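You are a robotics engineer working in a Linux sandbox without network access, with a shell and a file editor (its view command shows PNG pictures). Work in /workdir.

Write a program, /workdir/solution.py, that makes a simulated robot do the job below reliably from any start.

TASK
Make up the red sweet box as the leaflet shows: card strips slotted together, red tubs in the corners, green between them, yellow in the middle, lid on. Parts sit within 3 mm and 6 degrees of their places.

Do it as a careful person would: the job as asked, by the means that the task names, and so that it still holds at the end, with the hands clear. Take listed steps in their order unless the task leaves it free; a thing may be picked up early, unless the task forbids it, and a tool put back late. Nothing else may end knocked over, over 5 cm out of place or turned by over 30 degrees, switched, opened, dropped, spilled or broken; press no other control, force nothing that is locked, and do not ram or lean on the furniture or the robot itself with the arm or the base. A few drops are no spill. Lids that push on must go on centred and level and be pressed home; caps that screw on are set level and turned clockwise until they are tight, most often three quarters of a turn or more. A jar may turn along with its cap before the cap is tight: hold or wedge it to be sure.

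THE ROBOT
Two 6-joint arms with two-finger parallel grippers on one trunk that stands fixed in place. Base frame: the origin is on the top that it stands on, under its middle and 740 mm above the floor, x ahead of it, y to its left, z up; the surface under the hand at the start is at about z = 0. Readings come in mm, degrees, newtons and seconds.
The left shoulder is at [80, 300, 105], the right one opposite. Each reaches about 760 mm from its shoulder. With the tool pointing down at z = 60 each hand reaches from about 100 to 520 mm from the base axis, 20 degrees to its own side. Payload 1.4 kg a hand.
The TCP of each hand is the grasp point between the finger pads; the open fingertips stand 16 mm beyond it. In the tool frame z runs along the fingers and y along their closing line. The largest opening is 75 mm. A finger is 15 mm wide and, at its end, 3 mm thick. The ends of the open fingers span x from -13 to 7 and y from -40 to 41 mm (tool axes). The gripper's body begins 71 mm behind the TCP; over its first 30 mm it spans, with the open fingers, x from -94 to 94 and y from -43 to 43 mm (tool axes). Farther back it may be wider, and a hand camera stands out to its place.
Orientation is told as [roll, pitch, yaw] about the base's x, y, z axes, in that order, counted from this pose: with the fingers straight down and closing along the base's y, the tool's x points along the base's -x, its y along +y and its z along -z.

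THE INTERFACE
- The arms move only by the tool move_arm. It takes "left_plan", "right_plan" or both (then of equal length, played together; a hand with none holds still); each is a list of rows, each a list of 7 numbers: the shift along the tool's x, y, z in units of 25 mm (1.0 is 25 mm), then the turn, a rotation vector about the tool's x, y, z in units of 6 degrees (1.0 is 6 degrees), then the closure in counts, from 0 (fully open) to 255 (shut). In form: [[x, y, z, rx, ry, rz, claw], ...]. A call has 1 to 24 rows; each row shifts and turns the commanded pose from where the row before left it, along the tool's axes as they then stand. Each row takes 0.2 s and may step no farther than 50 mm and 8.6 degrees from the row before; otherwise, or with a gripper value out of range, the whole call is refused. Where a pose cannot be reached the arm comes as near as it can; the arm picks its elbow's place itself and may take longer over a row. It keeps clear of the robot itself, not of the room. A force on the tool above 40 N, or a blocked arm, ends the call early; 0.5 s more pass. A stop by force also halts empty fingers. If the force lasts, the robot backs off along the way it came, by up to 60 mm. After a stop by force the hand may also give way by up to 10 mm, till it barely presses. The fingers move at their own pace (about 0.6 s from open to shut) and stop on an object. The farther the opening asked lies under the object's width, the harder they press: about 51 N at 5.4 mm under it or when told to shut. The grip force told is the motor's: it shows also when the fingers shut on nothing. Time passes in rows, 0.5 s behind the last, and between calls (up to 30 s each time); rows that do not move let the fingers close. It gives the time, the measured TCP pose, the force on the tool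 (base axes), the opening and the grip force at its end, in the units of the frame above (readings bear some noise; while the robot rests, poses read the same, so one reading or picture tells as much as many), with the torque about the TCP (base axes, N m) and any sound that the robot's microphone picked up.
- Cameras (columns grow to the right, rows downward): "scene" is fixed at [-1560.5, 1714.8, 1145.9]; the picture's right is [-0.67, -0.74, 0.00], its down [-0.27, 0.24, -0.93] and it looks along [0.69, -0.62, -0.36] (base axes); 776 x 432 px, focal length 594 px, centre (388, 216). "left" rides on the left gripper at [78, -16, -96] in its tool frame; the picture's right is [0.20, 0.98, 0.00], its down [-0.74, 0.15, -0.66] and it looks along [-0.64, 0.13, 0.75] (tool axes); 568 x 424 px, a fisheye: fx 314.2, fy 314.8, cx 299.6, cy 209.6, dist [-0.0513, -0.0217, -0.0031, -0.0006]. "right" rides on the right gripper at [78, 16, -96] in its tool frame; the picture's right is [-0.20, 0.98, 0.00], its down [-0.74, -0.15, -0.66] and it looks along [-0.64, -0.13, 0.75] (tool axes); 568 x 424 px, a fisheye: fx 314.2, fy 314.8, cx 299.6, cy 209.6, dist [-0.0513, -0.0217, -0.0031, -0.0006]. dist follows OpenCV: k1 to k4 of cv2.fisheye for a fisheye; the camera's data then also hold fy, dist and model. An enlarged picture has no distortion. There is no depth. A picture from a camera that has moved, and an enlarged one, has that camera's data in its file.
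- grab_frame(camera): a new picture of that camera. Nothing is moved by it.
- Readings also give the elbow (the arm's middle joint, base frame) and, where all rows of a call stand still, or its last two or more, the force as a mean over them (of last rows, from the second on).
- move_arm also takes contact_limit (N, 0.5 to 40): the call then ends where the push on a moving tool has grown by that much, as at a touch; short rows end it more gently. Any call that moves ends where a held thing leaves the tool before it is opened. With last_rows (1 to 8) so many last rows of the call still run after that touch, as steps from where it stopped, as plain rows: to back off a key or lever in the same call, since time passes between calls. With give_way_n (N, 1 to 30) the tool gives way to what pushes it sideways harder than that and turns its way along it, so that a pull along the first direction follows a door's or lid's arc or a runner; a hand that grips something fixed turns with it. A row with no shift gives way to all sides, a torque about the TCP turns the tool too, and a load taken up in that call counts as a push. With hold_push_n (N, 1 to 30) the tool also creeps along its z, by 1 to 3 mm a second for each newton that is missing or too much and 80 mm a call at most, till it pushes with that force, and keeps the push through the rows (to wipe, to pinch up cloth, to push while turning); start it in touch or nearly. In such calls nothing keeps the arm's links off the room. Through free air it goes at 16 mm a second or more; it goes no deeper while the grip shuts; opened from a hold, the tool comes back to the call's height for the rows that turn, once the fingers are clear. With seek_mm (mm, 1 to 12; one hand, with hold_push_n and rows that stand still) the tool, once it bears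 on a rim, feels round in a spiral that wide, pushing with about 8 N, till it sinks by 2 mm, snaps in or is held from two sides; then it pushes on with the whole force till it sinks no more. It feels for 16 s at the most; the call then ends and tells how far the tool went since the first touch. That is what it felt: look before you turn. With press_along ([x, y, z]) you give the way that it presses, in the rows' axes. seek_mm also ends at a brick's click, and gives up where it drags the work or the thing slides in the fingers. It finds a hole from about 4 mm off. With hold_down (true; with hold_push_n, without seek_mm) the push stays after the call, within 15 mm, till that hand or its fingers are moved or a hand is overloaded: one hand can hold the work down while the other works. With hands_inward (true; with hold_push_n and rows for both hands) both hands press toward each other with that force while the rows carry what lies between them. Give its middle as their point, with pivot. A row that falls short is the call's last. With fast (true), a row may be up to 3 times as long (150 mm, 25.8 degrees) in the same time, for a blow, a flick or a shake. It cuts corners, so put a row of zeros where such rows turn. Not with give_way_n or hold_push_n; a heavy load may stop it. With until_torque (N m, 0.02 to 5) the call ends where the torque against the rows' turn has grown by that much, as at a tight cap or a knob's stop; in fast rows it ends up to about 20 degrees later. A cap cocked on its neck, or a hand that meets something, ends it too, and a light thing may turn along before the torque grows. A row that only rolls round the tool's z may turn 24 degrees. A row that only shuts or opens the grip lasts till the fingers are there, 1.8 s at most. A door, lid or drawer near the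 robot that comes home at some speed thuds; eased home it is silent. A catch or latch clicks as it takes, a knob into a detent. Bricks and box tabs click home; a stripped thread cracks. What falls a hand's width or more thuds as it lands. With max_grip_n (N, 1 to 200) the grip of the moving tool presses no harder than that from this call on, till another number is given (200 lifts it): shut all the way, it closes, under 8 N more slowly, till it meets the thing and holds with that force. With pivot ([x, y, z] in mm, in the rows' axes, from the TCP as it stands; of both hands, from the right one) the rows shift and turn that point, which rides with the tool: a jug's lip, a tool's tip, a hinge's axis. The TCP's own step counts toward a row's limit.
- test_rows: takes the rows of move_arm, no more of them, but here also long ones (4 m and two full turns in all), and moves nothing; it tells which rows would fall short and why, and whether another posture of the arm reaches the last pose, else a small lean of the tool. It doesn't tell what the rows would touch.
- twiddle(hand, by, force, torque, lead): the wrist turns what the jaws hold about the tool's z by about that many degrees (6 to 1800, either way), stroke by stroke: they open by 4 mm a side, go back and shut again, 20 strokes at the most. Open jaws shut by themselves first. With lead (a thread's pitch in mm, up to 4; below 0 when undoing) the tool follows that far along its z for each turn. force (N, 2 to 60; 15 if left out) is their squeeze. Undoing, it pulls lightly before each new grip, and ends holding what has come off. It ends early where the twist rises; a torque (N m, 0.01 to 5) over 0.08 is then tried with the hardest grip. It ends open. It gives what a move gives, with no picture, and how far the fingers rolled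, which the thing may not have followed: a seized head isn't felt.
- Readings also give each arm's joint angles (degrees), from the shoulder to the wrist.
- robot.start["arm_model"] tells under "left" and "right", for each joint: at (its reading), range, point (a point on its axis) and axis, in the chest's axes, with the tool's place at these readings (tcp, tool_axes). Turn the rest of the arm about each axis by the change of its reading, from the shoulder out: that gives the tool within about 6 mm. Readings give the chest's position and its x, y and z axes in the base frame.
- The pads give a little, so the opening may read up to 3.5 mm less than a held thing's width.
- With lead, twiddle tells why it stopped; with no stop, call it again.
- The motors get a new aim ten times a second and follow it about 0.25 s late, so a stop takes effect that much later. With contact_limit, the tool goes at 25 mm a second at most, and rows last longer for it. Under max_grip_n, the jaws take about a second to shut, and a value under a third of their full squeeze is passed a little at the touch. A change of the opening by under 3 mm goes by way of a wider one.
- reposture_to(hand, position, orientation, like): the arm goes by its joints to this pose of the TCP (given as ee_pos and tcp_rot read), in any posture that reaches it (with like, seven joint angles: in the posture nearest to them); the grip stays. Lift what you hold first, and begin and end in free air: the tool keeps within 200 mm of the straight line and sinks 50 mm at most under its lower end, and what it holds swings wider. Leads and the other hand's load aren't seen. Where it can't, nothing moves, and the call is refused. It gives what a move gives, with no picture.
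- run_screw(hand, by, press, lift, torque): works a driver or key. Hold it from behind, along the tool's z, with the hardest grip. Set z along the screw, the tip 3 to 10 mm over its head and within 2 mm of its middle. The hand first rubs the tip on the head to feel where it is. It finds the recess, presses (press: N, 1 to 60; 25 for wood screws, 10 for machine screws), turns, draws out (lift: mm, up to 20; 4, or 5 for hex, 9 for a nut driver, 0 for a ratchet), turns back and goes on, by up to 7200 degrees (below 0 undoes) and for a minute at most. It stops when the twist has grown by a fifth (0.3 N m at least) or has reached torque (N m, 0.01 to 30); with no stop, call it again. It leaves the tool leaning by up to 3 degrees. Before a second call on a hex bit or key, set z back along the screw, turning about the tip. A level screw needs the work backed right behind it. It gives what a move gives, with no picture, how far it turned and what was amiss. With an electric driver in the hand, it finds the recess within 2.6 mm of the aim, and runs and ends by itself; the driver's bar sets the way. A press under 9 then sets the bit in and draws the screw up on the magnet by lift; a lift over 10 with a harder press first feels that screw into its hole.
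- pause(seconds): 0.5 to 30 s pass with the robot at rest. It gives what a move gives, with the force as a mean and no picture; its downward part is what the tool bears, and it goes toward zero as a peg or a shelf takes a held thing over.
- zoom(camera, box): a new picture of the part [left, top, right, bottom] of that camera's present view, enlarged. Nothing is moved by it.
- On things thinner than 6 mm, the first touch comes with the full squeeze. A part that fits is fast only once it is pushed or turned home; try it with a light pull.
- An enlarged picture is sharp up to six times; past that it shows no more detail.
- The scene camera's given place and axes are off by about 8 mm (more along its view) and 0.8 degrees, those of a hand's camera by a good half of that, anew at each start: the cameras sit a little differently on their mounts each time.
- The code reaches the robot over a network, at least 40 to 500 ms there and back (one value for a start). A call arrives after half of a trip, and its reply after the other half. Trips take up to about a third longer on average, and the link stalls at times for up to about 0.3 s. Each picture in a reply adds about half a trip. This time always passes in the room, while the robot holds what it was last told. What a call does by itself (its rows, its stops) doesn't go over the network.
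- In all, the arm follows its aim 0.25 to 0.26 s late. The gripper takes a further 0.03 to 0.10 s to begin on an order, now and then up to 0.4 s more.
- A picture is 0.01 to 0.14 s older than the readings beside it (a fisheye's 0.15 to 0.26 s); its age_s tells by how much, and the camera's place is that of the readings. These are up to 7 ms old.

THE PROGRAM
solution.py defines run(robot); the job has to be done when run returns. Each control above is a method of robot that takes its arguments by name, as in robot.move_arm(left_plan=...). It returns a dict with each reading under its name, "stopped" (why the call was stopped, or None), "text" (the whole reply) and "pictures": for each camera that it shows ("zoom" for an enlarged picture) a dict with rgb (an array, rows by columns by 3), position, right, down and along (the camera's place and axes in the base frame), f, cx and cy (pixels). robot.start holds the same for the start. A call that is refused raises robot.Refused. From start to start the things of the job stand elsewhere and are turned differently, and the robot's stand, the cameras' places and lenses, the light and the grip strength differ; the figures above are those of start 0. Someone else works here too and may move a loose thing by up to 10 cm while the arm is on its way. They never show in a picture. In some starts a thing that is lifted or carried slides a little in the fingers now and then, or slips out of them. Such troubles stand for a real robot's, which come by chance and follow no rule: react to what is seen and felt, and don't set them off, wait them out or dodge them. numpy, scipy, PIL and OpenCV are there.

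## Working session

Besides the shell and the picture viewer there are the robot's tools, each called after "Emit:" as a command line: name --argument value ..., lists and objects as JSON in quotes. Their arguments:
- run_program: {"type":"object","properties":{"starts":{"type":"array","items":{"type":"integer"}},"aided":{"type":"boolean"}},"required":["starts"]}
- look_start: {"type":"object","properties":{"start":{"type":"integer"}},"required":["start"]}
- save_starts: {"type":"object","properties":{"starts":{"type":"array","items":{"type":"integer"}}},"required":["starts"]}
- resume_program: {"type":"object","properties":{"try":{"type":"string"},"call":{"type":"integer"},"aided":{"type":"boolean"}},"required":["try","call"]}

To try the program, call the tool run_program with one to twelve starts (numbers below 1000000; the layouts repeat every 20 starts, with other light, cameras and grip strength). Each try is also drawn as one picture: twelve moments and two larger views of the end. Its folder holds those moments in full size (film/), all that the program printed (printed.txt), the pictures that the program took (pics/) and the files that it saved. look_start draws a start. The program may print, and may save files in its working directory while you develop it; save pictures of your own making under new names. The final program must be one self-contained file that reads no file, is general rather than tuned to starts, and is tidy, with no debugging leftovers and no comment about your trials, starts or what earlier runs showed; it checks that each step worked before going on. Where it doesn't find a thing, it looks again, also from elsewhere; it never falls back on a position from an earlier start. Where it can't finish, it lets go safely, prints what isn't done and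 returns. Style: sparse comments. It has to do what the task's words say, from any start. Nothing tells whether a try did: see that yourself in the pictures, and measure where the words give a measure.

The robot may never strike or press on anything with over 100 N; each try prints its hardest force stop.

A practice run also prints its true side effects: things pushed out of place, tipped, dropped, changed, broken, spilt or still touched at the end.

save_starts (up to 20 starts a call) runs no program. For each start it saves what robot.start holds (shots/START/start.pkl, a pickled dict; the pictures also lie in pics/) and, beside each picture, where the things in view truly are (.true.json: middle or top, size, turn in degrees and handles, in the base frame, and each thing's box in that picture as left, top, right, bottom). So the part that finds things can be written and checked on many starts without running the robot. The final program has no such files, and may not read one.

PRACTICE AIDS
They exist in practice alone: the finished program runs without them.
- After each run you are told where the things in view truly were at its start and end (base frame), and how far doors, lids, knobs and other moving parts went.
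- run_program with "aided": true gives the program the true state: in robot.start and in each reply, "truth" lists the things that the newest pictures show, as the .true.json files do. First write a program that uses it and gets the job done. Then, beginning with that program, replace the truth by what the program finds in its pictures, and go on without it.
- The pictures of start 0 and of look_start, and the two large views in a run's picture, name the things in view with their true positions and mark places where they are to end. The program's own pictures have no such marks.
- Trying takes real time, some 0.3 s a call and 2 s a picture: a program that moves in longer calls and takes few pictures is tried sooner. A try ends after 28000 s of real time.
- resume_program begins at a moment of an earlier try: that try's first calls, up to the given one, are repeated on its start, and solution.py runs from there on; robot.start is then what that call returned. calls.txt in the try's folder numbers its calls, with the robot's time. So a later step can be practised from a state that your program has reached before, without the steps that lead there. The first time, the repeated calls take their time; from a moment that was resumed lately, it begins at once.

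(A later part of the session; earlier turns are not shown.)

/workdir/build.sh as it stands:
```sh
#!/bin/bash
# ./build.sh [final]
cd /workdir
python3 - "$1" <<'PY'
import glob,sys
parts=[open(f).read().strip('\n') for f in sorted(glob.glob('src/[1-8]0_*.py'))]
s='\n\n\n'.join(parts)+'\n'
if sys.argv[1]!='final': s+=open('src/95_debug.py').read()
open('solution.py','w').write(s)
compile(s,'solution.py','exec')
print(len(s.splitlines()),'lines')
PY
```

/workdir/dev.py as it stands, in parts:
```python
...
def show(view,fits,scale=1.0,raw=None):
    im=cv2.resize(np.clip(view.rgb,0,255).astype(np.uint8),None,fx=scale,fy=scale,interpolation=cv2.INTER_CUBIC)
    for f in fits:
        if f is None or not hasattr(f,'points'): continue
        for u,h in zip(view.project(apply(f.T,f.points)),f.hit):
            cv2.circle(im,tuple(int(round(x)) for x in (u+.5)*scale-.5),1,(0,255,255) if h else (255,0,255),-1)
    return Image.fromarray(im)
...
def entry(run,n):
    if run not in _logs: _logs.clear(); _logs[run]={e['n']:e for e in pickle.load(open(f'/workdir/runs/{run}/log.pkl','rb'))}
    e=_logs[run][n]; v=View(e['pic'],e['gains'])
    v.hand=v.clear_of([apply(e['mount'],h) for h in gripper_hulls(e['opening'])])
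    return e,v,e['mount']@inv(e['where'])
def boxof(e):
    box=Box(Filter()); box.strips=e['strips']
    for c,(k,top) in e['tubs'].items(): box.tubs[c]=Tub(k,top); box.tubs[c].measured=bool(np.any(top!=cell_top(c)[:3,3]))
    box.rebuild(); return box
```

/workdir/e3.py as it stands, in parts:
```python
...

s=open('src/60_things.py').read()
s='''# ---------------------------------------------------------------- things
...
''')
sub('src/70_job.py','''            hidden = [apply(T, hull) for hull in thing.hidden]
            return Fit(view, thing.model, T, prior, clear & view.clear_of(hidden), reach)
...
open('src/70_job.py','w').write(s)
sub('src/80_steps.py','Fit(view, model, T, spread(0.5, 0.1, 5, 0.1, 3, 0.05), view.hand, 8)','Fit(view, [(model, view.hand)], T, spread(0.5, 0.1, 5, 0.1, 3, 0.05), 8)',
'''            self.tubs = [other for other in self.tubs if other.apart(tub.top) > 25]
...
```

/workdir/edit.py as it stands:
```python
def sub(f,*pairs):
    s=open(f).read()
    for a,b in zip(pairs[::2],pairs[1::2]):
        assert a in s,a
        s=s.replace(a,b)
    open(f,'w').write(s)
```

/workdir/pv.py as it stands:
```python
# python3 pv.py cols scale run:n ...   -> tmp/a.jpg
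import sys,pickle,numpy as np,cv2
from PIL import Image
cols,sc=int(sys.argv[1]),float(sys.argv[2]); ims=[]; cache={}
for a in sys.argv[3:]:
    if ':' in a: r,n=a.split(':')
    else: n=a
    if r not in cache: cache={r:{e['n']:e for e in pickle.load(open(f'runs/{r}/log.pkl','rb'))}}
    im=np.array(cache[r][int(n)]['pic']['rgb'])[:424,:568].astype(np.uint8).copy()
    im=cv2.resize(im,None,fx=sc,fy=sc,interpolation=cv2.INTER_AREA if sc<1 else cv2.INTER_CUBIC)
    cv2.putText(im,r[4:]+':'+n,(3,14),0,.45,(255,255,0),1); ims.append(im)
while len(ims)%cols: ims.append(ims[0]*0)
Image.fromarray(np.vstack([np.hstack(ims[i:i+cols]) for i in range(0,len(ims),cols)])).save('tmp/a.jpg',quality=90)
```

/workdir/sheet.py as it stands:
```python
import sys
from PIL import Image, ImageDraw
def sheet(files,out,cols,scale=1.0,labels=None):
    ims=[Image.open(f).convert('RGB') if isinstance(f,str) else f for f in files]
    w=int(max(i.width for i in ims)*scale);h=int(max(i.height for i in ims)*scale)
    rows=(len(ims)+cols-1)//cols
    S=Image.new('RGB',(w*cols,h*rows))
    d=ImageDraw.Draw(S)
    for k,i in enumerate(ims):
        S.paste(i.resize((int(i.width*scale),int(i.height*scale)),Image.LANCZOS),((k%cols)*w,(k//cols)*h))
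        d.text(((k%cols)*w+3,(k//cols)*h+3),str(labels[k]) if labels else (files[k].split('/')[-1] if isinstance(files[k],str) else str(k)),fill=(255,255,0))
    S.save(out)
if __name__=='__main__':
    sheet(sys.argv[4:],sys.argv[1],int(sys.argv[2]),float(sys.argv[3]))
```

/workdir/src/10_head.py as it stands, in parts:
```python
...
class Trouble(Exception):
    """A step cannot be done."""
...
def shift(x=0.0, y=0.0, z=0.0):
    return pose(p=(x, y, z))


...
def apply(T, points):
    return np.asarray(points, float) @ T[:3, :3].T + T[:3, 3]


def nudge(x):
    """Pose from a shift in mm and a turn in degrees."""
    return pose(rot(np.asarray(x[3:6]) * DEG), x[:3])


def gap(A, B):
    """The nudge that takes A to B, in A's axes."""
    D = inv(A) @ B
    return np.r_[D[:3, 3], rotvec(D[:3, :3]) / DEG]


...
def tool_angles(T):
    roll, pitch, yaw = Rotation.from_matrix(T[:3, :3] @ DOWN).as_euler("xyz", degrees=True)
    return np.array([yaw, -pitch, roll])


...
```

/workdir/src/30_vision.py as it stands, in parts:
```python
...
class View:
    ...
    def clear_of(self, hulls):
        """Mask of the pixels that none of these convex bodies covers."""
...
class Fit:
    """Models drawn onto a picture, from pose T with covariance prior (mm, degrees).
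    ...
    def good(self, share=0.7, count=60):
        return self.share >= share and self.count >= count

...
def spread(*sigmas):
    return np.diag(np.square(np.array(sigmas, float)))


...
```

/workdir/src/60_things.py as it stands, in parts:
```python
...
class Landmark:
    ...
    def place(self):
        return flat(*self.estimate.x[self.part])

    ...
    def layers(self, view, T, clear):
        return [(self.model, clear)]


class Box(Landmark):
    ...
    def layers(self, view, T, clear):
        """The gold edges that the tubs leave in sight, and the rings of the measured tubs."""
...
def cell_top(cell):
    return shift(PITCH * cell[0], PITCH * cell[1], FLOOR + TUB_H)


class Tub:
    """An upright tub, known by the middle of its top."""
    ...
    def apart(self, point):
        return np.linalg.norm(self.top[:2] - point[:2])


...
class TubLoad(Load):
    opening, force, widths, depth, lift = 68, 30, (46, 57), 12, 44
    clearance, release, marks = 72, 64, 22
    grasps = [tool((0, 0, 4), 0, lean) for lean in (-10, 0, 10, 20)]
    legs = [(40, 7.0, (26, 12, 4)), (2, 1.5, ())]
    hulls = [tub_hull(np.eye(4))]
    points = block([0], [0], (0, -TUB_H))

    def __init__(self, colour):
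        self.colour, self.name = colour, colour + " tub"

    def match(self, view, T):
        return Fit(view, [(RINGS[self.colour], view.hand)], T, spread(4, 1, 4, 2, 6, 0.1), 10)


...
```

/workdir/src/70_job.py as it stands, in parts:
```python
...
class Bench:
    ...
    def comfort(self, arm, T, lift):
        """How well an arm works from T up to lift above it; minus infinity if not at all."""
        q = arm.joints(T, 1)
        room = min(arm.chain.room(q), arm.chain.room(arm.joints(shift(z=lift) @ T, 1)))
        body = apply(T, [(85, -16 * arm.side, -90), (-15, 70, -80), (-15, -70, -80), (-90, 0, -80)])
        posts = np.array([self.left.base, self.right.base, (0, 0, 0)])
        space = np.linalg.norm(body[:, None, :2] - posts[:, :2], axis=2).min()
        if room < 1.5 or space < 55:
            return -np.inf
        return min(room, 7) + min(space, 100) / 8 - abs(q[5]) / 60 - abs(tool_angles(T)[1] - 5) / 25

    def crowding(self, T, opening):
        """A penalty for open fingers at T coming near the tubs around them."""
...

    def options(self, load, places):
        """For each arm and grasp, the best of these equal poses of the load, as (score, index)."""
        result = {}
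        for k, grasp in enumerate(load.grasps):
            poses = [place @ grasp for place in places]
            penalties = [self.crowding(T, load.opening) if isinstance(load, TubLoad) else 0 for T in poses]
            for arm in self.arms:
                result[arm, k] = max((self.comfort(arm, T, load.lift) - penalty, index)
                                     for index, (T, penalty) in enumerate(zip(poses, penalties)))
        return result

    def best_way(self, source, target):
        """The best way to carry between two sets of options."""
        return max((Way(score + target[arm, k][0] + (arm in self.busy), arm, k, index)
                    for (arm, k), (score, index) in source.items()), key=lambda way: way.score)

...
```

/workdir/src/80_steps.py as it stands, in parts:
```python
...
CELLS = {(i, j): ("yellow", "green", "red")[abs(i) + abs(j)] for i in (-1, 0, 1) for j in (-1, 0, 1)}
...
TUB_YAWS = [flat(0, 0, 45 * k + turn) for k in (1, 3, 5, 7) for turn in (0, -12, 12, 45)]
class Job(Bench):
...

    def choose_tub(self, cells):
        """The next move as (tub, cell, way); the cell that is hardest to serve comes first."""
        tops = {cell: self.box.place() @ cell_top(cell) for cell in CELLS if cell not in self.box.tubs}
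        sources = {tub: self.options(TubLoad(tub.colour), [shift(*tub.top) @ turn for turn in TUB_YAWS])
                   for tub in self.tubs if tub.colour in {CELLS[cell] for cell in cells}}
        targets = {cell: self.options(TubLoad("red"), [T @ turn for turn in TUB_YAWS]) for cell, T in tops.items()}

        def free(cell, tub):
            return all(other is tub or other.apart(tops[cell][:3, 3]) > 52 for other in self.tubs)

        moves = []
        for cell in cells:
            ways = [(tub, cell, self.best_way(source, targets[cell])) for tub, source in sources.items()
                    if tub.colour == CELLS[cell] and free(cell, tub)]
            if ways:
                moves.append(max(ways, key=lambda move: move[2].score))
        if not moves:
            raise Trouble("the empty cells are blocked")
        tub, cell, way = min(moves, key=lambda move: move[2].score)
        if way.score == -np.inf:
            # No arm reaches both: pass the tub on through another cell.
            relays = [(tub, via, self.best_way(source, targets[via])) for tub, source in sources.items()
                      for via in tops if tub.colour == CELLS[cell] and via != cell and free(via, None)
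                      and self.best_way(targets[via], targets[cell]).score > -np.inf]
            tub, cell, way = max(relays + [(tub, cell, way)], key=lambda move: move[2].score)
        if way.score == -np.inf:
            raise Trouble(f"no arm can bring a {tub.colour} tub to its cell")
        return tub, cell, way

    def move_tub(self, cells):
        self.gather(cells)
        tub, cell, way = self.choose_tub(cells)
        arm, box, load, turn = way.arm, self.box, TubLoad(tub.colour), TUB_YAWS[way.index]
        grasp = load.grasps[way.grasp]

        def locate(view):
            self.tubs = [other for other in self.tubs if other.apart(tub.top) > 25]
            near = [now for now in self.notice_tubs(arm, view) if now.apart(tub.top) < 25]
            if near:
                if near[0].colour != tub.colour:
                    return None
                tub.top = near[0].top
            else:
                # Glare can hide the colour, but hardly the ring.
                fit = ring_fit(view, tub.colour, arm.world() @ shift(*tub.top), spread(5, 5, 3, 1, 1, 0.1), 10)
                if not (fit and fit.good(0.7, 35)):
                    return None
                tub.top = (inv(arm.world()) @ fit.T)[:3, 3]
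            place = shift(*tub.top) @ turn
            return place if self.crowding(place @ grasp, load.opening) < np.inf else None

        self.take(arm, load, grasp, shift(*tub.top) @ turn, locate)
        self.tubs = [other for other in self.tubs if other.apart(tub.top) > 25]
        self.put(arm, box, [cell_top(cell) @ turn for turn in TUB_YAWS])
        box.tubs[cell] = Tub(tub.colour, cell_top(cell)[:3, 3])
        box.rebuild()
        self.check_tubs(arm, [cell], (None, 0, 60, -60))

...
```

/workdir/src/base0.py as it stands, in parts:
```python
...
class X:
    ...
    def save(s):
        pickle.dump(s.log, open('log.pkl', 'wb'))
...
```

```bash
cd /workdir; cat > e4.py <<'E'
from edit import sub
sub('src/60_things.py','for lean in (-10, 0, 10, 20)]','for lean in (-10, 0, 10, 20, 30)]')
sub('src/70_job.py','''        return min(room, 7) + min(space, 100) / 8 - abs(q[5]) / 60 - abs(tool_angles(T)[1] - 5) / 25
''','''        lean = abs(tool_angles(T)[1] - 3)
        return min(room, 7) + min(space, 100) / 8 - abs(q[5]) / 60 - lean / 25 - max(lean - 18, 0) / 2
''','''    def options(self, load, places):''','''    def options(self, load, places, opening=None):''','''[self.crowding(T, load.opening) if isinstance(load, TubLoad) else 0 for T in poses]''','''[self.crowding(T, opening) if opening else 0 for T in poses]''')
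s=open('src/80_steps.py').read()
a=s.index('    def choose_tub'); b=s.index('    def move_tub')
s=s[:a]+'''    def choose_tub(self, cells):
        """The next move as (tub, cell, way); the cell that the fewest tubs can reach comes first."""
        tops = {cell: self.box.place() @ cell_top(cell) for cell in CELLS if cell not in self.box.tubs}
        sources = {tub: self.options(TubLoad, [shift(*tub.top) @ turn for turn in TUB_YAWS], TubLoad.opening)
                   for tub in self.tubs if tub.colour in {CELLS[cell] for cell in cells}}
        targets = {cell: self.options(TubLoad, [T @ turn for turn in TUB_YAWS], 62) for cell, T in tops.items()}

        def free(cell, tub):
            return all(other is tub or other.apart(tops[cell][:3, 3]) > 52 for other in self.tubs)

        def moves(cell, via):
            """Ways to bring a tub of the cell's colour to via, best first."""
            found = [(tub, via, self.best_way(source, targets[via])) for tub, source in sources.items()
                     if tub.colour == CELLS[cell] and free(via, tub if via == cell else None)]
            return sorted((move for move in found if move[2].score > -np.inf), key=lambda move: -move[2].score)

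        direct = {cell: moves(cell, cell) for cell in cells}
        for cell in sorted(cells, key=lambda cell: [len(direct[cell])] + [move[2].score for move in direct[cell]]):
            if direct[cell]:
                return direct[cell][0]
            # No arm reaches both: pass the tub on through another cell.
            relays = [move for via in tops if via != cell and free(cell, None)
                      and self.best_way(targets[via], targets[cell]).score > -np.inf for move in moves(cell, via)]
            if relays:
                return max(relays, key=lambda move: move[2].score + self.best_way(targets[move[1]], targets[cell]).score)
        raise Trouble("no arm can bring a tub to an empty cell")

'''+s[b:]
s=s.replace("if not (fit and fit.good(0.7, 35)):","if not (fit and fit.good(0.6, 32)):")
open('src/80_steps.py','w').write(s)
E
python3 e4.py; cat > t26.py <<'E'
# planning over made-up layouts
from dev import *
import sys
class R: pass
rng=np.random.default_rng(int(sys.argv[1]))
for s in range(12):
    r=R(); r.start=pickle.load(open(f'shots/{s}/start.pkl','rb')); j=Job(r)
    b=np.array([rng.uniform(215,400),rng.uniform(-160,5),rng.uniform(-5,5)])
    if s==3: b=np.array([395,-85,3])
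    j.estimate.x[j.box.part]=b
    c=b[:2]+[rng.uniform(-30,40),rng.uniform(255,280)]
    for (i,k),colour in {(-1,1):'green',(-1,0):'red',(-1,-1):'red',(0,1):'yellow',(0,0):'green',(0,-1):'red',(1,1):'green',(1,0):'green',(1,-1):'red'}.items():
        j.tubs.append(Tub(colour,np.array([c[0]+84*i,c[1]+84*k,62.])))
    out=[]; t0=time.time()
    try:
        for colours in (("green","yellow"),("red",)):
            while True:
                cells=[c for c,k in CELLS.items() if k in colours and c not in j.box.tubs]
                if not cells: break
                tub,cell,way=j.choose_tub(cells); j.tubs.remove(tub); j.busy=[way.arm]
                lean=tool_angles(TubLoad.grasps[way.grasp])[1]
                if CELLS[cell]==tub.colour: j.box.tubs[cell]=Tub(tub.colour,cell_top(cell)[:3,3])
                else: j.tubs.append(Tub(tub.colour,(j.box.place()@cell_top(cell))[:3,3]))
                out.append(f"{way.arm.hand[0]}{lean:.0f}:{way.score:.0f}{'' if cell in j.box.tubs else '*'}")
                if len(out)>14: raise Trouble('loop')
    except Trouble as t: out.append(str(t))
    print(s,b[:2].round(),' '.join(out),f'{time.time()-t0:.0f}s')
E
export OMP_NUM_THREADS=1; (timeout 560 python3 t26.py 1 > tmp/o1 &  timeout 560 python3 t26.py 2 > tmp/o2; wait); cat tmp/o1 tmp/o2
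```

```text
0 [310.  -3.] l10:39 l10:39 l10:39 l-0:39 l-0:39 l10:38 l10:38 l-0:38 l20:38 18s
1 [293. -23.] l10:39 l-0:39 l10:39 l10:39 l-0:39 l10:38 l10:38 l-0:38 l20:38 17s
2 [354. -71.] l20:38 l30:29 l30:29 l10:39 l10:39 r20:36 l20:35 l20:36 l10:38 18s
3 [395 -85] l20:37 l30:25 l30:29 l20:38 l20:38 r20:37 r20:36 l20:35 l10:36 17s
4 [ 354. -114.] l20:38 l30:26 l30:29 l20:38 l20:38 r20:37 r20:36 l20:35 l20:36 16s
5 [349. -71.] l20:39 l30:29 l20:36 l10:39 l10:39 l20:36 r20:36 l20:35 l10:38 17s
6 [ 310. -141.] l20:38 r20:36 r30:29 l20:37 l10:39 r10:36 r10:38 r20:38 r20:38 17s
7 [ 385. -153.] l30:27 r30:27 r30:29 l30:27 l20:38 r10:36 r20:37 r20:38 r30:28 17s
8 [334. -19.] l10:39 l20:39 l20:39 l10:39 l10:39 l10:37 l10:38 l10:37 l20:37 17s
9 [309. -76.] l10:39 l20:38 l20:38 l10:39 l10:39 r10:36 r20:37 l30:28 l10:37 18s
10 [341. -30.] l10:39 l20:39 l20:39 l10:39 l10:39 r20:36 l10:36 l10:37 l10:37 18s
11 [230. -19.] l-0:40 l-0:39 l10:39 l10:39 l-0:39 l10:37 l-0:38 l10:38 l10:36 18s
0 [ 263. -111.] l20:38 r20:37 l20:37 l10:39 l10:35 l20:36 l10:37 r10:37 r20:38 18s
1 [ 350. -129.] l30:28 r30:27 l30:26 l20:38 l20:38 r10:36 r20:37 r20:37 r20:37 17s
2 [ 319. -135.] l20:38 r20:35 r30:29 l20:37 l10:39 r10:36 r10:38 r20:38 r20:38 18s
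3 [395 -85] l20:37 l30:25 l30:29 l20:38 l20:38 r20:37 r20:32 l20:35 l10:37 17s
4 [279. -76.] l10:39 l20:38 l20:38 l10:39 l10:39 r10:37 l20:37 l10:37 l-0:38 17s
5 [386. -82.] l20:38 l30:29 l30:29 l20:38 l20:38 r10:36 r20:37 r30:28 l20:35 17s
6 [252. -14.] l-0:40 l-0:39 l10:39 l10:39 l-0:39 l10:37 l20:38 l10:38 l-0:38 17s
7 [290. -75.] l10:39 l20:38 l20:38 l10:39 l10:39 r10:37 r20:37 l30:28 l10:38 17s
8 [380. -59.] l20:39 l30:29 l30:29 l10:39 l10:39 r20:36 l20:35 l20:36 l10:37 18s
9 [278. -74.] l10:39 l20:39 l20:38 l10:39 l-0:37 r10:37 r10:37 r20:37 r20:38 18s
10 [345. -85.] l20:39 l30:29 l20:33 l10:39 l10:39 l20:35 r20:36 l20:35 l10:37 18s
11 [395. -62.] l20:39 l30:29 l30:29 l20:38 l10:39 r20:36 l20:34 l20:36 l10:37 18s
```

```bash
cd /workdir; ./build.sh; cat > sm.sh <<'E'
#!/bin/bash
# short digest of runs
for r in "$@"; do echo "== $r"; grep -h "CHECK\|TROUBLE\|STOP\|NOT\|SLID\|SOUND\|END" $r/trace.txt | awk '(!/CHECK \(/ || /False/) && !/CHECK strip/ && !/say\(/' | cut -c1-150 | head -${N:-14}
python3 - $r <<'P'
import sys,re,numpy as np
t=open(sys.argv[1]+'/trace.txt').read()
m=[np.hypot(*map(float,x.split()[:2])) for x in re.findall(r'CHECK \(.*?\) \[(.*?)\]',t)]
s=[list(map(float,x.split())) for x in re.findall(r'CHECK strip \S+ \[(.*?)\]',t)]
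print('tub misses',np.round(m,1).tolist(),'strip z',[x[2] for x in s],'takes',' '.join(a[0]+b for a,b in re.findall(r'TAKE .*?(left|right) at.*?tool \[\s*\S+\s+-?(\d+)',t)))
P
done
E
chmod +x sm.sh
```

```text
1587 lines
```

Emit:
run_program --starts '[3,19]'

```text
start 3: the program ran to its end; ended at 1159 s after 648 calls; force stops 0; side effects: none; picture: runs/014_start3/film.png
truly, at the start (base frame, mm): red sweet box middle [395.0, -85.0, 20.0], turned -87.0 degrees; slotted card strip middle [402.0, -268.0, 25.0], turned 0.0 degrees; slotted card strip middle [401.0, -298.0, 25.0], turned 0.0 degrees; slotted card strip middle [401.0, -328.0, 25.0], turned 0.0 degrees; slotted card strip middle [401.0, -358.0, 25.0], turned 0.0 degrees; pistachio tub middle [291.0, 264.0, 35.0], turned -115.0 degrees; red date tub middle [291.0, 180.0, 35.0], turned -68.0 degrees; red date tub middle [291.0, 96.0, 35.0], turned -71.0 degrees; kumquat tub middle [375.0, 264.0, 35.0], turned -74.0 degrees; pistachio tub middle [375.0, 180.0, 35.0], turned -77.0 degrees; red date tub middle [375.0, 96.0, 35.0], turned -80.0 degrees; pistachio tub middle [458.0, 277.0, 35.0], turned -20.0 degrees; pistachio tub middle [461.0, 171.0, 35.0], turned 15.0 degrees; red date tub middle [459.0, 96.0, 35.0], turned -89.0 degrees; sweet box lid middle [438.0, -533.0, 36.0], turned -73.0 degrees; strip rack middle [401.0, -313.0, 10.0], turned -90.0 degrees
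truly, at the end (base frame, mm): red sweet box middle [395.0, -85.0, 20.0], turned -87.0 degrees; slotted card strip middle [393.0, -54.0, 23.0], turned 3.0 degrees; slotted card strip middle [397.0, -117.0, 23.0], turned 3.0 degrees; slotted card strip middle [426.0, -84.0, 23.0], turned 93.0 degrees; slotted card strip middle [364.0, -87.0, 23.0], turned 93.0 degrees; pistachio tub middle [392.0, -22.0, 33.0], turned -138.0 degrees; red date tub middle [328.0, -26.0, 33.0], turned -168.0 degrees; red date tub middle [335.0, -152.0, 33.0], turned -3.0 degrees; kumquat tub middle [395.0, -85.0, 33.0], turned -128.0 degrees; pistachio tub middle [459.0, -82.0, 33.0], turned -88.0 degrees; red date tub middle [462.0, -146.0, 33.0], turned 179.0 degrees; pistachio tub middle [332.0, -89.0, 33.0], turned -141.0 degrees; pistachio tub middle [399.0, -148.0, 33.0], turned -9.0 degrees; red date tub middle [454.0, -20.0, 33.0], turned -100.0 degrees; sweet box lid middle [395.0, -85.0, 58.0], turned 3.0 degrees; strip rack middle [401.0, -313.0, 10.0], turned -90.0 degrees

start 19: the program ran to its end; ended at 795 s after 514 calls; force stops 0; side effects: none; picture: runs/014_start19/film.png
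truly, at the start (base frame, mm): red sweet box middle [218.0, -55.0, 20.0], turned -93.0 degrees; slotted card strip middle [242.0, -219.0, 25.0], turned -6.0 degrees; slotted card strip middle [239.0, -249.0, 25.0], turned -6.0 degrees; slotted card strip middle [236.0, -279.0, 25.0], turned -6.0 degrees; slotted card strip middle [232.0, -309.0, 25.0], turned -6.0 degrees; pistachio tub middle [181.0, 301.0, 35.0], turned -114.0 degrees; red date tub middle [185.0, 133.0, 35.0], turned -70.0 degrees; kumquat tub middle [265.0, 303.0, 35.0], turned -73.0 degrees; pistachio tub middle [267.0, 219.0, 35.0], turned -76.0 degrees; red date tub middle [269.0, 135.0, 35.0], turned -79.0 degrees; pistachio tub middle [349.0, 305.0, 35.0], turned -82.0 degrees; pistachio tub middle [351.0, 221.0, 35.0], turned -85.0 degrees; red date tub middle [353.0, 137.0, 35.0], turned -88.0 degrees; sweet box lid middle [316.0, -495.0, 36.0], turned -112.0 degrees; white tub tray middle [267.0, 219.0, 7.0], turned -89.0 degrees; strip rack middle [237.0, -264.0, 10.0], turned -96.0 degrees
truly, at the end (base frame, mm): red sweet box middle [218.0, -55.0, 20.0], turned -93.0 degrees; slotted card strip middle [220.0, -24.0, 23.0], turned -4.0 degrees; slotted card strip middle [216.0, -87.0, 23.0], turned -4.0 degrees; slotted card strip middle [250.0, -58.0, 23.0], turned 87.0 degrees; slotted card strip middle [187.0, -53.0, 23.0], turned 87.0 degrees; pistachio tub middle [222.0, 8.0, 33.0], turned 141.0 degrees; red date tub middle [151.0, -115.0, 33.0], turned 155.0 degrees; red date tub middle [284.0, 4.0, 33.0], turned 29.0 degrees; kumquat tub middle [218.0, -56.0, 33.0], turned -99.0 degrees; pistachio tub middle [282.0, -59.0, 33.0], turned -90.0 degrees; red date tub middle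 [277.0, -123.0, 33.0], turned -82.0 degrees; pistachio tub middle [156.0, -52.0, 33.0], turned 129.0 degrees; pistachio tub middle [215.0, -118.0, 33.0], turned -111.0 degrees; red date tub middle [160.0, 10.0, 33.0], turned 167.0 degrees; sweet box lid middle [219.0, -55.0, 58.0], turned -3.0 degrees; strip rack middle [237.0, -264.0, 10.0], turned -97.0 degrees
```

```bash
cd /workdir; ./sm.sh runs/014_start3 runs/014_start19; sed -n '/TAKE lid/,$p' runs/014_start3/trace.txt | cut -c1-160 | head -44
```

```text
== runs/014_start3
[199 p56 ] CHECK (0, 0) [ 2.9 -1.  -0.3  0.2 -0.   0. ] False
[561 p123] CHECK (-1, 0) [-1.  -2.3  0.5 -0.8 -0.3 -0. ] False
[640 p139] CHECK lid 1.00/113 [ 0.1  0.1  0.4 -0.2  0.1  0.1]
[642 p140] CHECK lid 0.79/109 [ 0.3  0.1  0.3 -0.2 -0.   0.1]
[644 p141] CHECK lid 1.00/129 [-0.4  0.5  0.6 -0.2  0.2  0.3]
[647 p142] CHECK lid 0.86/117 [ 0.2 -0.3  0.3  0.1  0.1  0.4]
tub misses [3.1, 0.7, 1.1, 0.5, 2.0, 0.2, 0.2, 0.9, 1.3, 0.8, 0.5, 1.2, 0.6, 2.5, 0.3, 0.2, 1.1, 0.8, 0.9, 0.7, 0.4, 1.3, 0.7, 0.3, 0.1, 1.2, 1.0, 0.9, 1.0] strip z [0.6, 0.2, 0.4, 0.6] takes r0 r0 r0 r0 l20 r0 l30 l30 l20 l10 r10 r20 l20 l10 r10 r20
== runs/014_start19
[413 p101] CHECK (0, 0) None False
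[505 p123] CHECK lid 0.93/112 [ 0.7  0.6  0.6 -0.1  0.1  0. ]
[507 p124] CHECK lid 1.00/134 [ 0.7  0.7  0.5  0.   0.1 -0. ]
[509 p125] CHECK lid 1.00/136 [ 0.2  0.8  0.7  0.  -0.  -0.1]
[512 p126] CHECK lid 1.00/128 [ 1.   0.   0.6  0.   0.2 -0. ]
tub misses [0.6, 1.2, 0.9, 0.2, 0.2, 1.5, 0.5, 1.1, 0.6, 1.3, 0.9, 0.2, 0.1, 1.5, 0.7, 0.9, 0.7, 0.2, 1.1, 1.0, 0.2, 0.1, 1.3, 0.5, 0.9, 0.7, 0.1] strip z [0.1, 0.2, -0.3, 0.3] takes r0 r0 r0 r0 l10 l0 l10 l10 l0 l10 l0 l20 l10 r10 r10
[598 p133] TAKE lid right at [ 421.5 -539.8    0. ] tool [-43.5  20.    0. ]
[600 p133] grip 50 -> 50.6 0.1 moved [-1.1  0.5  0.5 -0.1 -0.2  0.2]
[601 p134] sight r lid 1.00/116 surprise 5 [ 422.5 -537.9   17. ] change [ 1.2  1.7  0.4  0.  -0.   0.3]
[602 p134] settle 12.6 -> 1.2 in 1
[604 p135] sight r lid 0.87/103 surprise 5 [ 422.3 -537.7   17.1] change [ 0.2  0.3  0.8 -0.  -0.  -0. ]
[606 p135] grip 0 -> 27.0 35.0 moved [-1.1 -0.   0.3  0.  -0.3 -0. ]
[609 p136] load lid 0.98/114 [-0.9 -0.3  0.1  0.2 -0.4 -0.1] 
[609 p136] sight r box 0.85/171 surprise 6 [383.5 -92.7   2. ] change [ 0.3  1.4  0.9  0.1 -0.   0.3]
[615 p136] settle 7.9 -> 1.7 in 6
[616 p137] load lid 0.98/114 [-0.  0.  0. -0.  0.  0.] 
[616 p137] sight r box 0.89/178 surprise 16 [383.4 -92.7   2. ] change [ 0.6 -0.7 -0.2 -0.1 -0.  -0.1]
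[619 p137] settle 2.1 -> 0.4 in 3
[620 p137] push z 130.1 miss [-0.4 -0.3  2.5] [-0.   0.3 -0. ] F [ 3.   1.9 -1.1] lag [ 0.  -0.7  1.1 -1.1  0.   0. ]
[621 p137] push z 122.1 miss [-0.7 -0.5 -2.8] [ 0.2  0.5 -0. ] F [ 6.2  2.7 -0.2] lag [-0.  -0.8  0.2 -0.4  0.   0.1]
[622 p138] load lid 0.94/109 [ 0.   0.  -0.   0.1 -0.   0. ] 
[622 p138] sight r box 0.87/136 surprise 7 [383.5 -92.8   2. ] change [ 0.3 -0.4  0.4  0.1 -0.   0. ]
[628 p138] settle 1.7 -> 0.8 in 6
[629 p138] push z 114.1 miss [0.2 0.2 2. ] [-0. -0. -0.] F [ 3.3  2.3 -1. ] lag [ 0.  -0.6  0.7 -0.7  0.   0. ]
[630 p138] push z 109.1 miss [0.7 0.4 0.3] [-0.  -0.1  0. ] F [ 2.1  2.  -0.2] lag [ 0.  -0.   0.5 -0.4  0.   0.1]
[631 p138] push z 104.1 miss [ 0.5 -0.   0.4] [ 0.1 -0.   0. ] F [ 2.   1.1 -0.3] lag [ 0.  -0.   0.5 -0.5 -0.1 -0. ]
[632 p138] push z 98.1 miss [ 0.1 -0.1  1. ] [-0.1 -0.   0. ] F [ 1.3  1.4 -1.1] lag [ 0.1  0.   0.6 -0.6 -0.2  0. ]
[633 p138] push z 92.1 miss [-0.3  0.8  4. ] [ 0.1 -0.  -0.1] F [3.  0.3 2.2] lag [ 0.   0.7  1.3 -1.3  0.4 -0. ]
[634 p138] push z 86.1 miss [ 0.3 -0.5  9.5] [ 0.  -0.2  0.1] F [1.8 2.8 7.1] lag [-0.2  1.   2.  -2.2 -0.5 -0. ]
[635 p138] push z 78.1 miss [-0.2 -0.2 16.9] [ 0.  -0.9  0. ] F [ 2.9  2.5 11.1] lag [ 0.2  1.9  2.4 -2.8  0.   0. ]
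[636 p138] push z 70.1 miss [-0.4 -0.3 24.2] [ 0.  -1.7  0. ] F [ 1.   0.5 13.8] lag [ 0.   3.   2.6 -3.2 -0.   0. ]
[636 p138] RELEASE lid tool [31.9 21.4  0.2] load in box [ 1.6  0.8 19.7  0.8 -1.5]
[638 p138] grip 50 -> 49.9 0.0 moved [ 0.2 -0.1  0.1 -0.1 -0.   0.1]
[640 p139] sight r box 0.96/81 surprise 2 [383.5 -92.8   2. ] change [-0.2  0.1 -0.1  0.1  0.  -0. ]
[640 p139] CHECK lid 1.00/113 [ 0.1  0.1  0.4 -0.2  0.1  0.1]
[642 p140] sight r box 0.90/95 surprise 1 [383.4 -92.8   2. ] change [ 0.   0.2 -0.3  0.1  0.   0.1]
[642 p140] CHECK lid 0.79/109 [ 0.3  0.1  0.3 -0.2 -0.   0.1]
[644 p141] sight r box 0.77/67 surprise 2 [383.3 -92.8   2. ] change [-0.   0.3 -0.2 -0.  -0.1  0. ]
[644 p141] CHECK lid 1.00/129 [-0.4  0.5  0.6 -0.2  0.2  0.3]
[647 p142] sight r box 0.91/92 surprise 3 [383.5 -93.    1.9] change [ 0.9 -0.5 -0.1  0.  -0.1 -0.3]
[647 p142] CHECK lid 0.86/117 [ 0.2 -0.3  0.3  0.1  0.1  0.4]
[648 p142] left offsets [ 1.9  0.9 -1.   1.2  0.2 -7. ] footing [ 1.7  0.6 -0.6] tip [-0.4  0.5  1.6  0.1  0.3  0.1]
[648 p142] right offsets [-0.7  0.8 -0.3  4.   0.4 -1.2] footing [-2.6  0.2 -0.7] tip [-1.1  0.1 -0.2 -0.2  0.1 -0. ]
```

View /workdir/runs/014_start3/film.png

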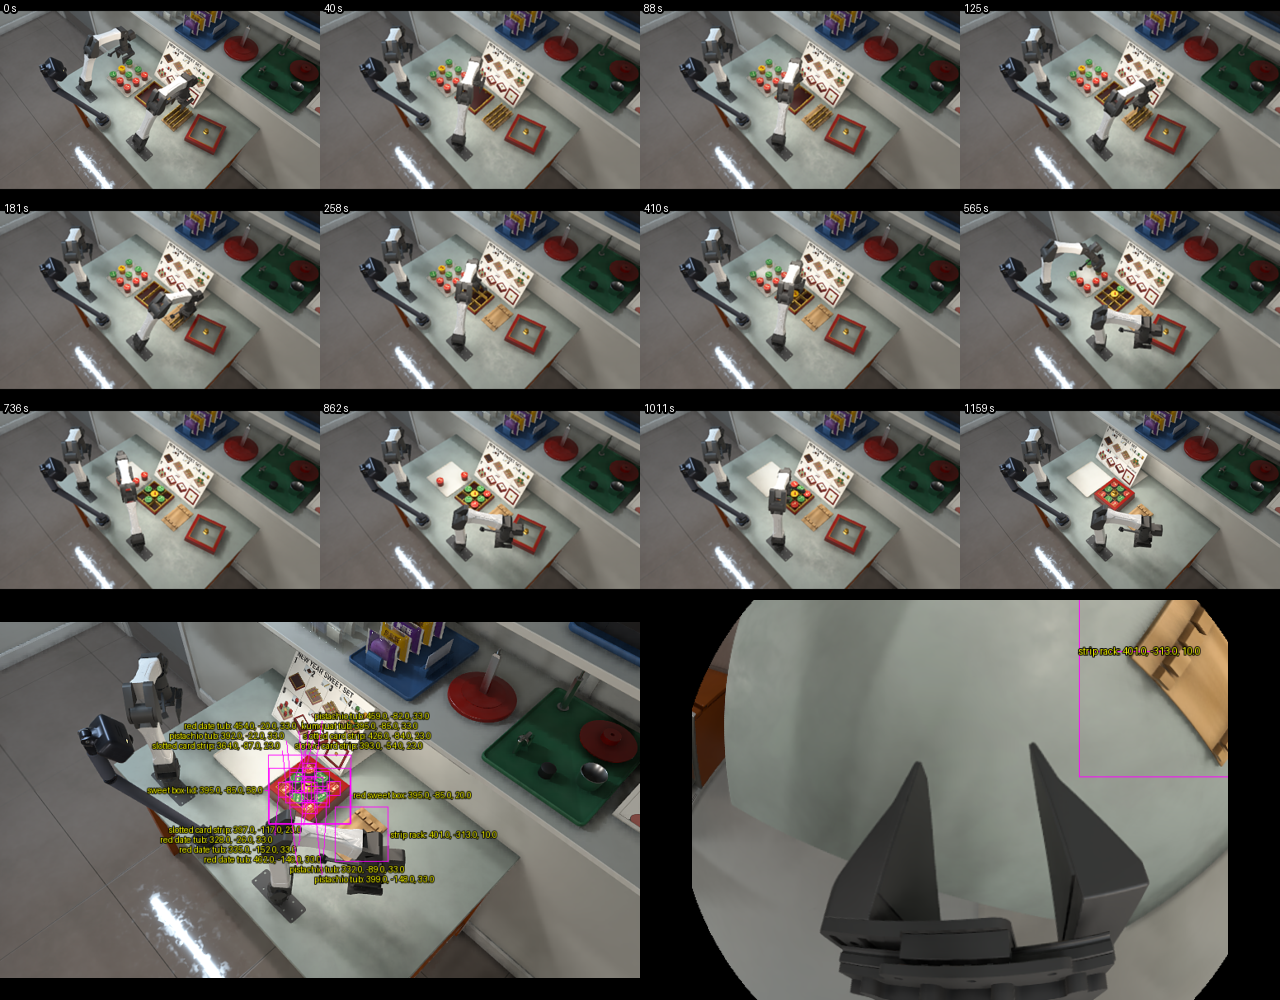

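```bash
cd /workdir; sed -n '/TAKE yellow tub left/,/CHECK (0, 0)/p' runs/014_start3/trace.txt | cut -c1-160 | tail -17; grep "CHECK (-1, 0)\|CHECK (-1, 1)\|CHECK (-1, -1)\|RELEASE.*tub" runs/014_start3/trace.txt | cut -c1-140; grep -B8 "CHECK (0, 0) None" runs/014_start19/trace.txt | cut -c1-140 | head -8; python3 pv.py 2 1 014_start19:98 99 100 101
```

```text
[175 p52 ] grip 0 -> 52.6 25.3 moved [-0.   0.1 -0.1 -0.1 -0.1  0. ]
[178 p53 ] load yellow tub 1.00/54 [ 0.1 -0.3 -0.   1.2  0.1 -0. ] 
[178 p53 ] sight l box 0.84/356 surprise 27 [384.  -91.1   1.7] change [-1.9 -4.2  5.2 -0.8 -0.1 -0.1]
[184 p53 ] settle 6.6 -> 3.6 in 6
[185 p54 ] load yellow tub 0.98/53 [ 0.   0.  -0.   0.  -0.1 -0. ] 
[185 p54 ] sight l box 0.82/348 surprise 21 [384.7 -88.4   1.9] change [ 0.2  3.2 -1.2  0.1  0.2  0.3]
[190 p54 ] settle 2.6 -> 0.7 in 5
[191 p54 ] push z 90.0 miss [ 0.4 -0.8 -0.3] [ 0.   0.1 -0. ] F [ 5.9 -6.3  2.1] lag [-0.  -1.   1.2 -0.8  0.  -0.1]
[192 p54 ] push z 76.0 miss [ 0.3 -0.1 -2.2] [ 0.1  0.4 -0.1] F [ 5.7 -7.7  2.1] lag [ 0.  -1.1  1.  -0.8  0.  -0. ]
[193 p54 ] push z 68.0 miss [ 0.5 -0.3 -1.5] [0.1 0.3 0.1] F [ 6.3 -7.6  1.5] lag [ 0.  -1.3  1.3 -1.   0.2  0. ]
[194 p55 ] load yellow tub 1.00/54 [-0.1 -0.   0.  -0.1  0.1 -0. ] 
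[194 p55 ] sight l box 0.89/400 surprise 2 [384.8 -88.7   1.8] change [-0.2 -0.9  0.  -0.   0.1 -0.1]
[195 p55 ] settle 1.0 -> 0.5 in 1
[195 p55 ] RELEASE yellow tub tool [-54.9  20.1  -0.8] load in box [-0.2 -0.2 61.2  0.5 -0.1]
[197 p55 ] grip 64 -> 63.5 0.1 moved [-0.2  0.  -0.  -0.  -0.1  0. ]
[199 p56 ] sight l box 0.88/428 surprise 12 [384.7 -90.5   1.5] change [-1.4 -0.3 -1.3  0.1  0.2 -0.2]
[199 p56 ] CHECK (0, 0) [ 2.9 -1.  -0.3  0.2 -0.   0. ] False
[195 p55 ] RELEASE yellow tub tool [-54.9  20.1  -0.8] load in box [-0.2 -0.2 61.2  0.5 -0.1]
[234 p62 ] RELEASE yellow tub tool [34.8  0.1 -0.2] load in box [ 0.4 -0.3 62.4 -0.1 -0.1]
[288 p70 ] RELEASE green tub tool [-42.6  30.   -1. ] load in box [63.8  0.7 61.8 -0.  -0. ]
[328 p77 ] RELEASE green tub tool [-54.8  30.6  -1.2] load in box [  0.  -63.5  62.   -0.3  -0.1]
[361 p84 ] RELEASE green tub tool [-30.9  20.2  -1.2] load in box [-62.6  -0.3  61.6  -0.3  -0. ]
[365 p85 ] CHECK (-1, 0) [-0.7 -1.9 -0.1 -0.1 -0.  -0. ] True
[394 p90 ] RELEASE green tub tool [-55.3  10.1  -0.6] load in box [-0.2 62.9 63.   0.  -0.1]
[438 p98 ] RELEASE red tub tool [124.7  10.    0.1] load in box [-62.8 -63.   62.3   0.    0.1]
[442 p99 ] CHECK (-1, -1) [ 0.  -0.2  0.3  0.1 -0.4 -0. ] True
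[473 p105] RELEASE red tub tool [-43.2  20.1  -0.4] load in box [ 63.4 -63.2  62.6  -0.    0.1]
[521 p114] RELEASE red tub tool [-43.3  20.4  -0.4] load in box [62.6 63.2 61.3  0.  -0. ]
[551 p120] RELEASE red tub tool [-133.    10.2   -0.2] load in box [-63.4  63.   61.7   0.1  -0.1]
[555 p121] CHECK (-1, 1) [-0.7 -0.4 -0.3 -0.1  0.   0. ] True
[561 p123] CHECK (-1, 0) [-1.  -2.3  0.5 -0.8 -0.3 -0. ] False
[561 p123] CHECK (-1, -1) [-0.2  0.   0.   0.3 -0.8  0. ] True
[561 p123] CHECK (-1, 1) [-0.7 -0.6 -0.  -0.  -0.   0. ] True
[587 p129] RELEASE green tub tool [46.7 10.   0. ] load in box [-62.8  -0.6  61.3  -0.1   0.1]
[591 p130] CHECK (-1, 0) [-0.1 -0.7 -0.1 -0.1  0.  -0. ] True
[595 p132] CHECK (-1, -1) [-0.1 -0.1 -0.2  0.4 -0.8  0. ] True
[595 p132] CHECK (-1, 1) [-0.6 -0.7 -0.1  0.1 -0.1  0. ] True
[595 p132] CHECK (-1, 0) [-0.4 -0.9  0.4 -0.8 -0.4  0. ] True
[398 p96 ] RELEASE red tub tool [-138.5    9.9    0.1] load in box [-63.2 -62.9  61.6   0.    0.1]
[400 p96 ] grip 64 -> 63.8 0.1 moved [-0.2 -0.1 -0.1 -0.  -0.   0. ]
[402 p97 ] sight l box 0.94/127 surprise 2 [219.3 -52.2  -3.3] change [0.5 0.5 0.3 0.  0.  0.1]
[402 p97 ] CHECK (-1, -1) [-0.6 -0.1  0.3  0.   0.2 -0. ] True
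[406 p98 ] sight r box 0.92/313 surprise 3 [218.6 -52.4  -3.3] change [-1.5 -0.5 -0.3 -0.1  0.1 -0. ]
[408 p99 ] sight r box 0.95/287 surprise 2 [218.3 -52.4  -3.3] change [-0.2  0.2 -0.2 -0.  -0.1 -0.2]
[411 p100] sight r box 0.97/338 surprise 5 [218.5 -52.5  -3.4] change [ 1.2 -0.6  0.1 -0.1 -0.3 -0.3]
[413 p101] sight r box 0.95/305 surprise 3 [218.5 -52.6  -3.4] change [ 0.1  0.6 -0.2  0.2  0.   0.2]
```

View /workdir/tmp/a.jpg

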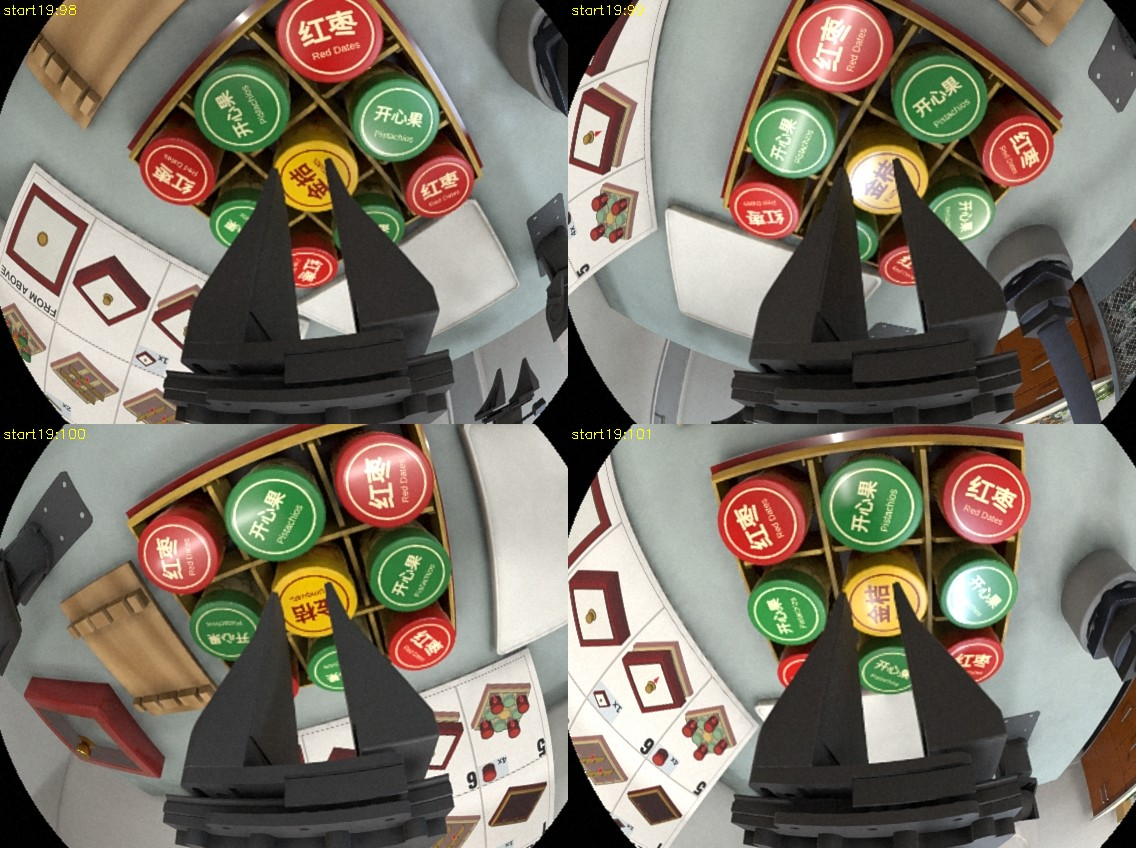

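```bash
cd /workdir; grep "sight l box" runs/014_start3/trace.txt | cut -c1-120 | head -14; cat > t29.py <<'E'
from dev import *
rng=np.random.default_rng(0); ims=[]
for n in (53,54,55,56):
    e,v,w=entry('014_start3',n); box=boxof(e); T=w@e['places']['box']; clear=v.hand
    if e['load']: clear=clear&v.clear_of([apply(e['mount']@e['load'][1],h) for h in TubLoad.hulls])
    fs=[Fit(v,box.layers(v,T,clear),T@nudge(rng.normal(size=6)*[2,2,2,.5,.5,.5]*(k>0)),spread(5,5,3,1,1,2),r) for k in range(4) for r in (6,12)]
    for f in fs[:2]+[max(fs,key=Fit.merit)]: print(n,round(f.share,2),f.count,gap(T,f.T))
    if n in (55,56): ims.append(np.array(show(v,[fs[0]],1.4))[:420])
Image.fromarray(np.hstack(ims)).save('tmp/a.jpg',quality=90)
E
python3 t29.py
```

```text
[  7 p3  ] sight l box 0.83/324 surprise 0 [394.  -70.4  10.7] change [396.1 -76.5   3.8  -1.3  -0.2  10.7]
[  9 p4  ] sight l box 0.95/504 surprise 10 [399.3 -74.6   7.2] change [ 2.5 -3.  -0.8 -0.3  1.4  0. ]
[ 12 p5  ] sight l box 0.90/435 surprise 3 [400.1 -69.7   7.1] change [ 1.8  0.4 -0.7 -0.4  0.1  0. ]
[ 14 p6  ] sight l box 0.88/383 surprise 13 [399.3 -74.3   4.8] change [-2.7 -3.1 -0.4 -0.8  0.6 -0.4]
[178 p53 ] sight l box 0.84/356 surprise 27 [384.  -91.1   1.7] change [-1.9 -4.2  5.2 -0.8 -0.1 -0.1]
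[185 p54 ] sight l box 0.82/348 surprise 21 [384.7 -88.4   1.9] change [ 0.2  3.2 -1.2  0.1  0.2  0.3]
[194 p55 ] sight l box 0.89/400 surprise 2 [384.8 -88.7   1.8] change [-0.2 -0.9  0.  -0.   0.1 -0.1]
[199 p56 ] sight l box 0.88/428 surprise 12 [384.7 -90.5   1.5] change [-1.4 -0.3 -1.3  0.1  0.2 -0.2]
[255 p66 ] sight l box 0.95/294 surprise 11 [383.6 -90.7   1.8] change [ 1.3 -1.5  0.2 -0.1 -0.3  0. ]
[262 p67 ] sight l box 0.94/266 surprise 17 [383.6 -90.8   1.9] change [ 0.4  0.8 -0.4  0.2  0.   0.1]
[269 p68 ] sight l box 0.96/281 surprise 9 [383.6 -90.8   2. ] change [ 0.6  0.1 -0.3 -0.  -0.   0.1]
[279 p69 ] sight l box 0.95/266 surprise 2 [383.9 -91.    2. ] change [ 0.6  0.2  0.2 -0.1  0.   0.1]
[282 p70 ] sight l box 0.93/251 surprise 6 [383.8 -91.    2. ] change [-0.5 -0.1 -0.   0.1 -0.   0. ]
[292 p71 ] sight l box 0.94/255 surprise 6 [383.3 -92.1   1.6] change [-1.3 -0.5 -0.5  0.1  0.1 -0.3]
53 0.84 357 [-2.02 -4.21  5.39 -0.89 -0.07 -0.1 ]
53 0.84 356 [-2.02 -4.21  5.39 -0.9  -0.08 -0.1 ]
53 0.84 356 [-2.02 -4.21  5.39 -0.9  -0.08 -0.1 ]
54 0.82 348 [ 0.16  3.22 -1.84  0.16  0.28  0.28]
54 0.82 348 [ 0.16  3.22 -1.84  0.15  0.28  0.28]
54 0.82 349 [ 0.16  3.23 -1.84  0.16  0.28  0.28]
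55 0.89 400 [-0.27 -0.99 -0.   -0.01  0.09 -0.07]
55 0.89 400 [-0.27 -0.99 -0.   -0.01  0.09 -0.07]
55 0.89 400 [-0.27 -0.99  0.   -0.01  0.09 -0.07]
56 0.88 428 [-1.46 -0.37 -1.62  0.16  0.18 -0.19]
56 0.88 428 [-1.46 -0.37 -1.62  0.16  0.18 -0.19]
56 0.88 428 [-1.46 -0.37 -1.62  0.16  0.18 -0.19]
```

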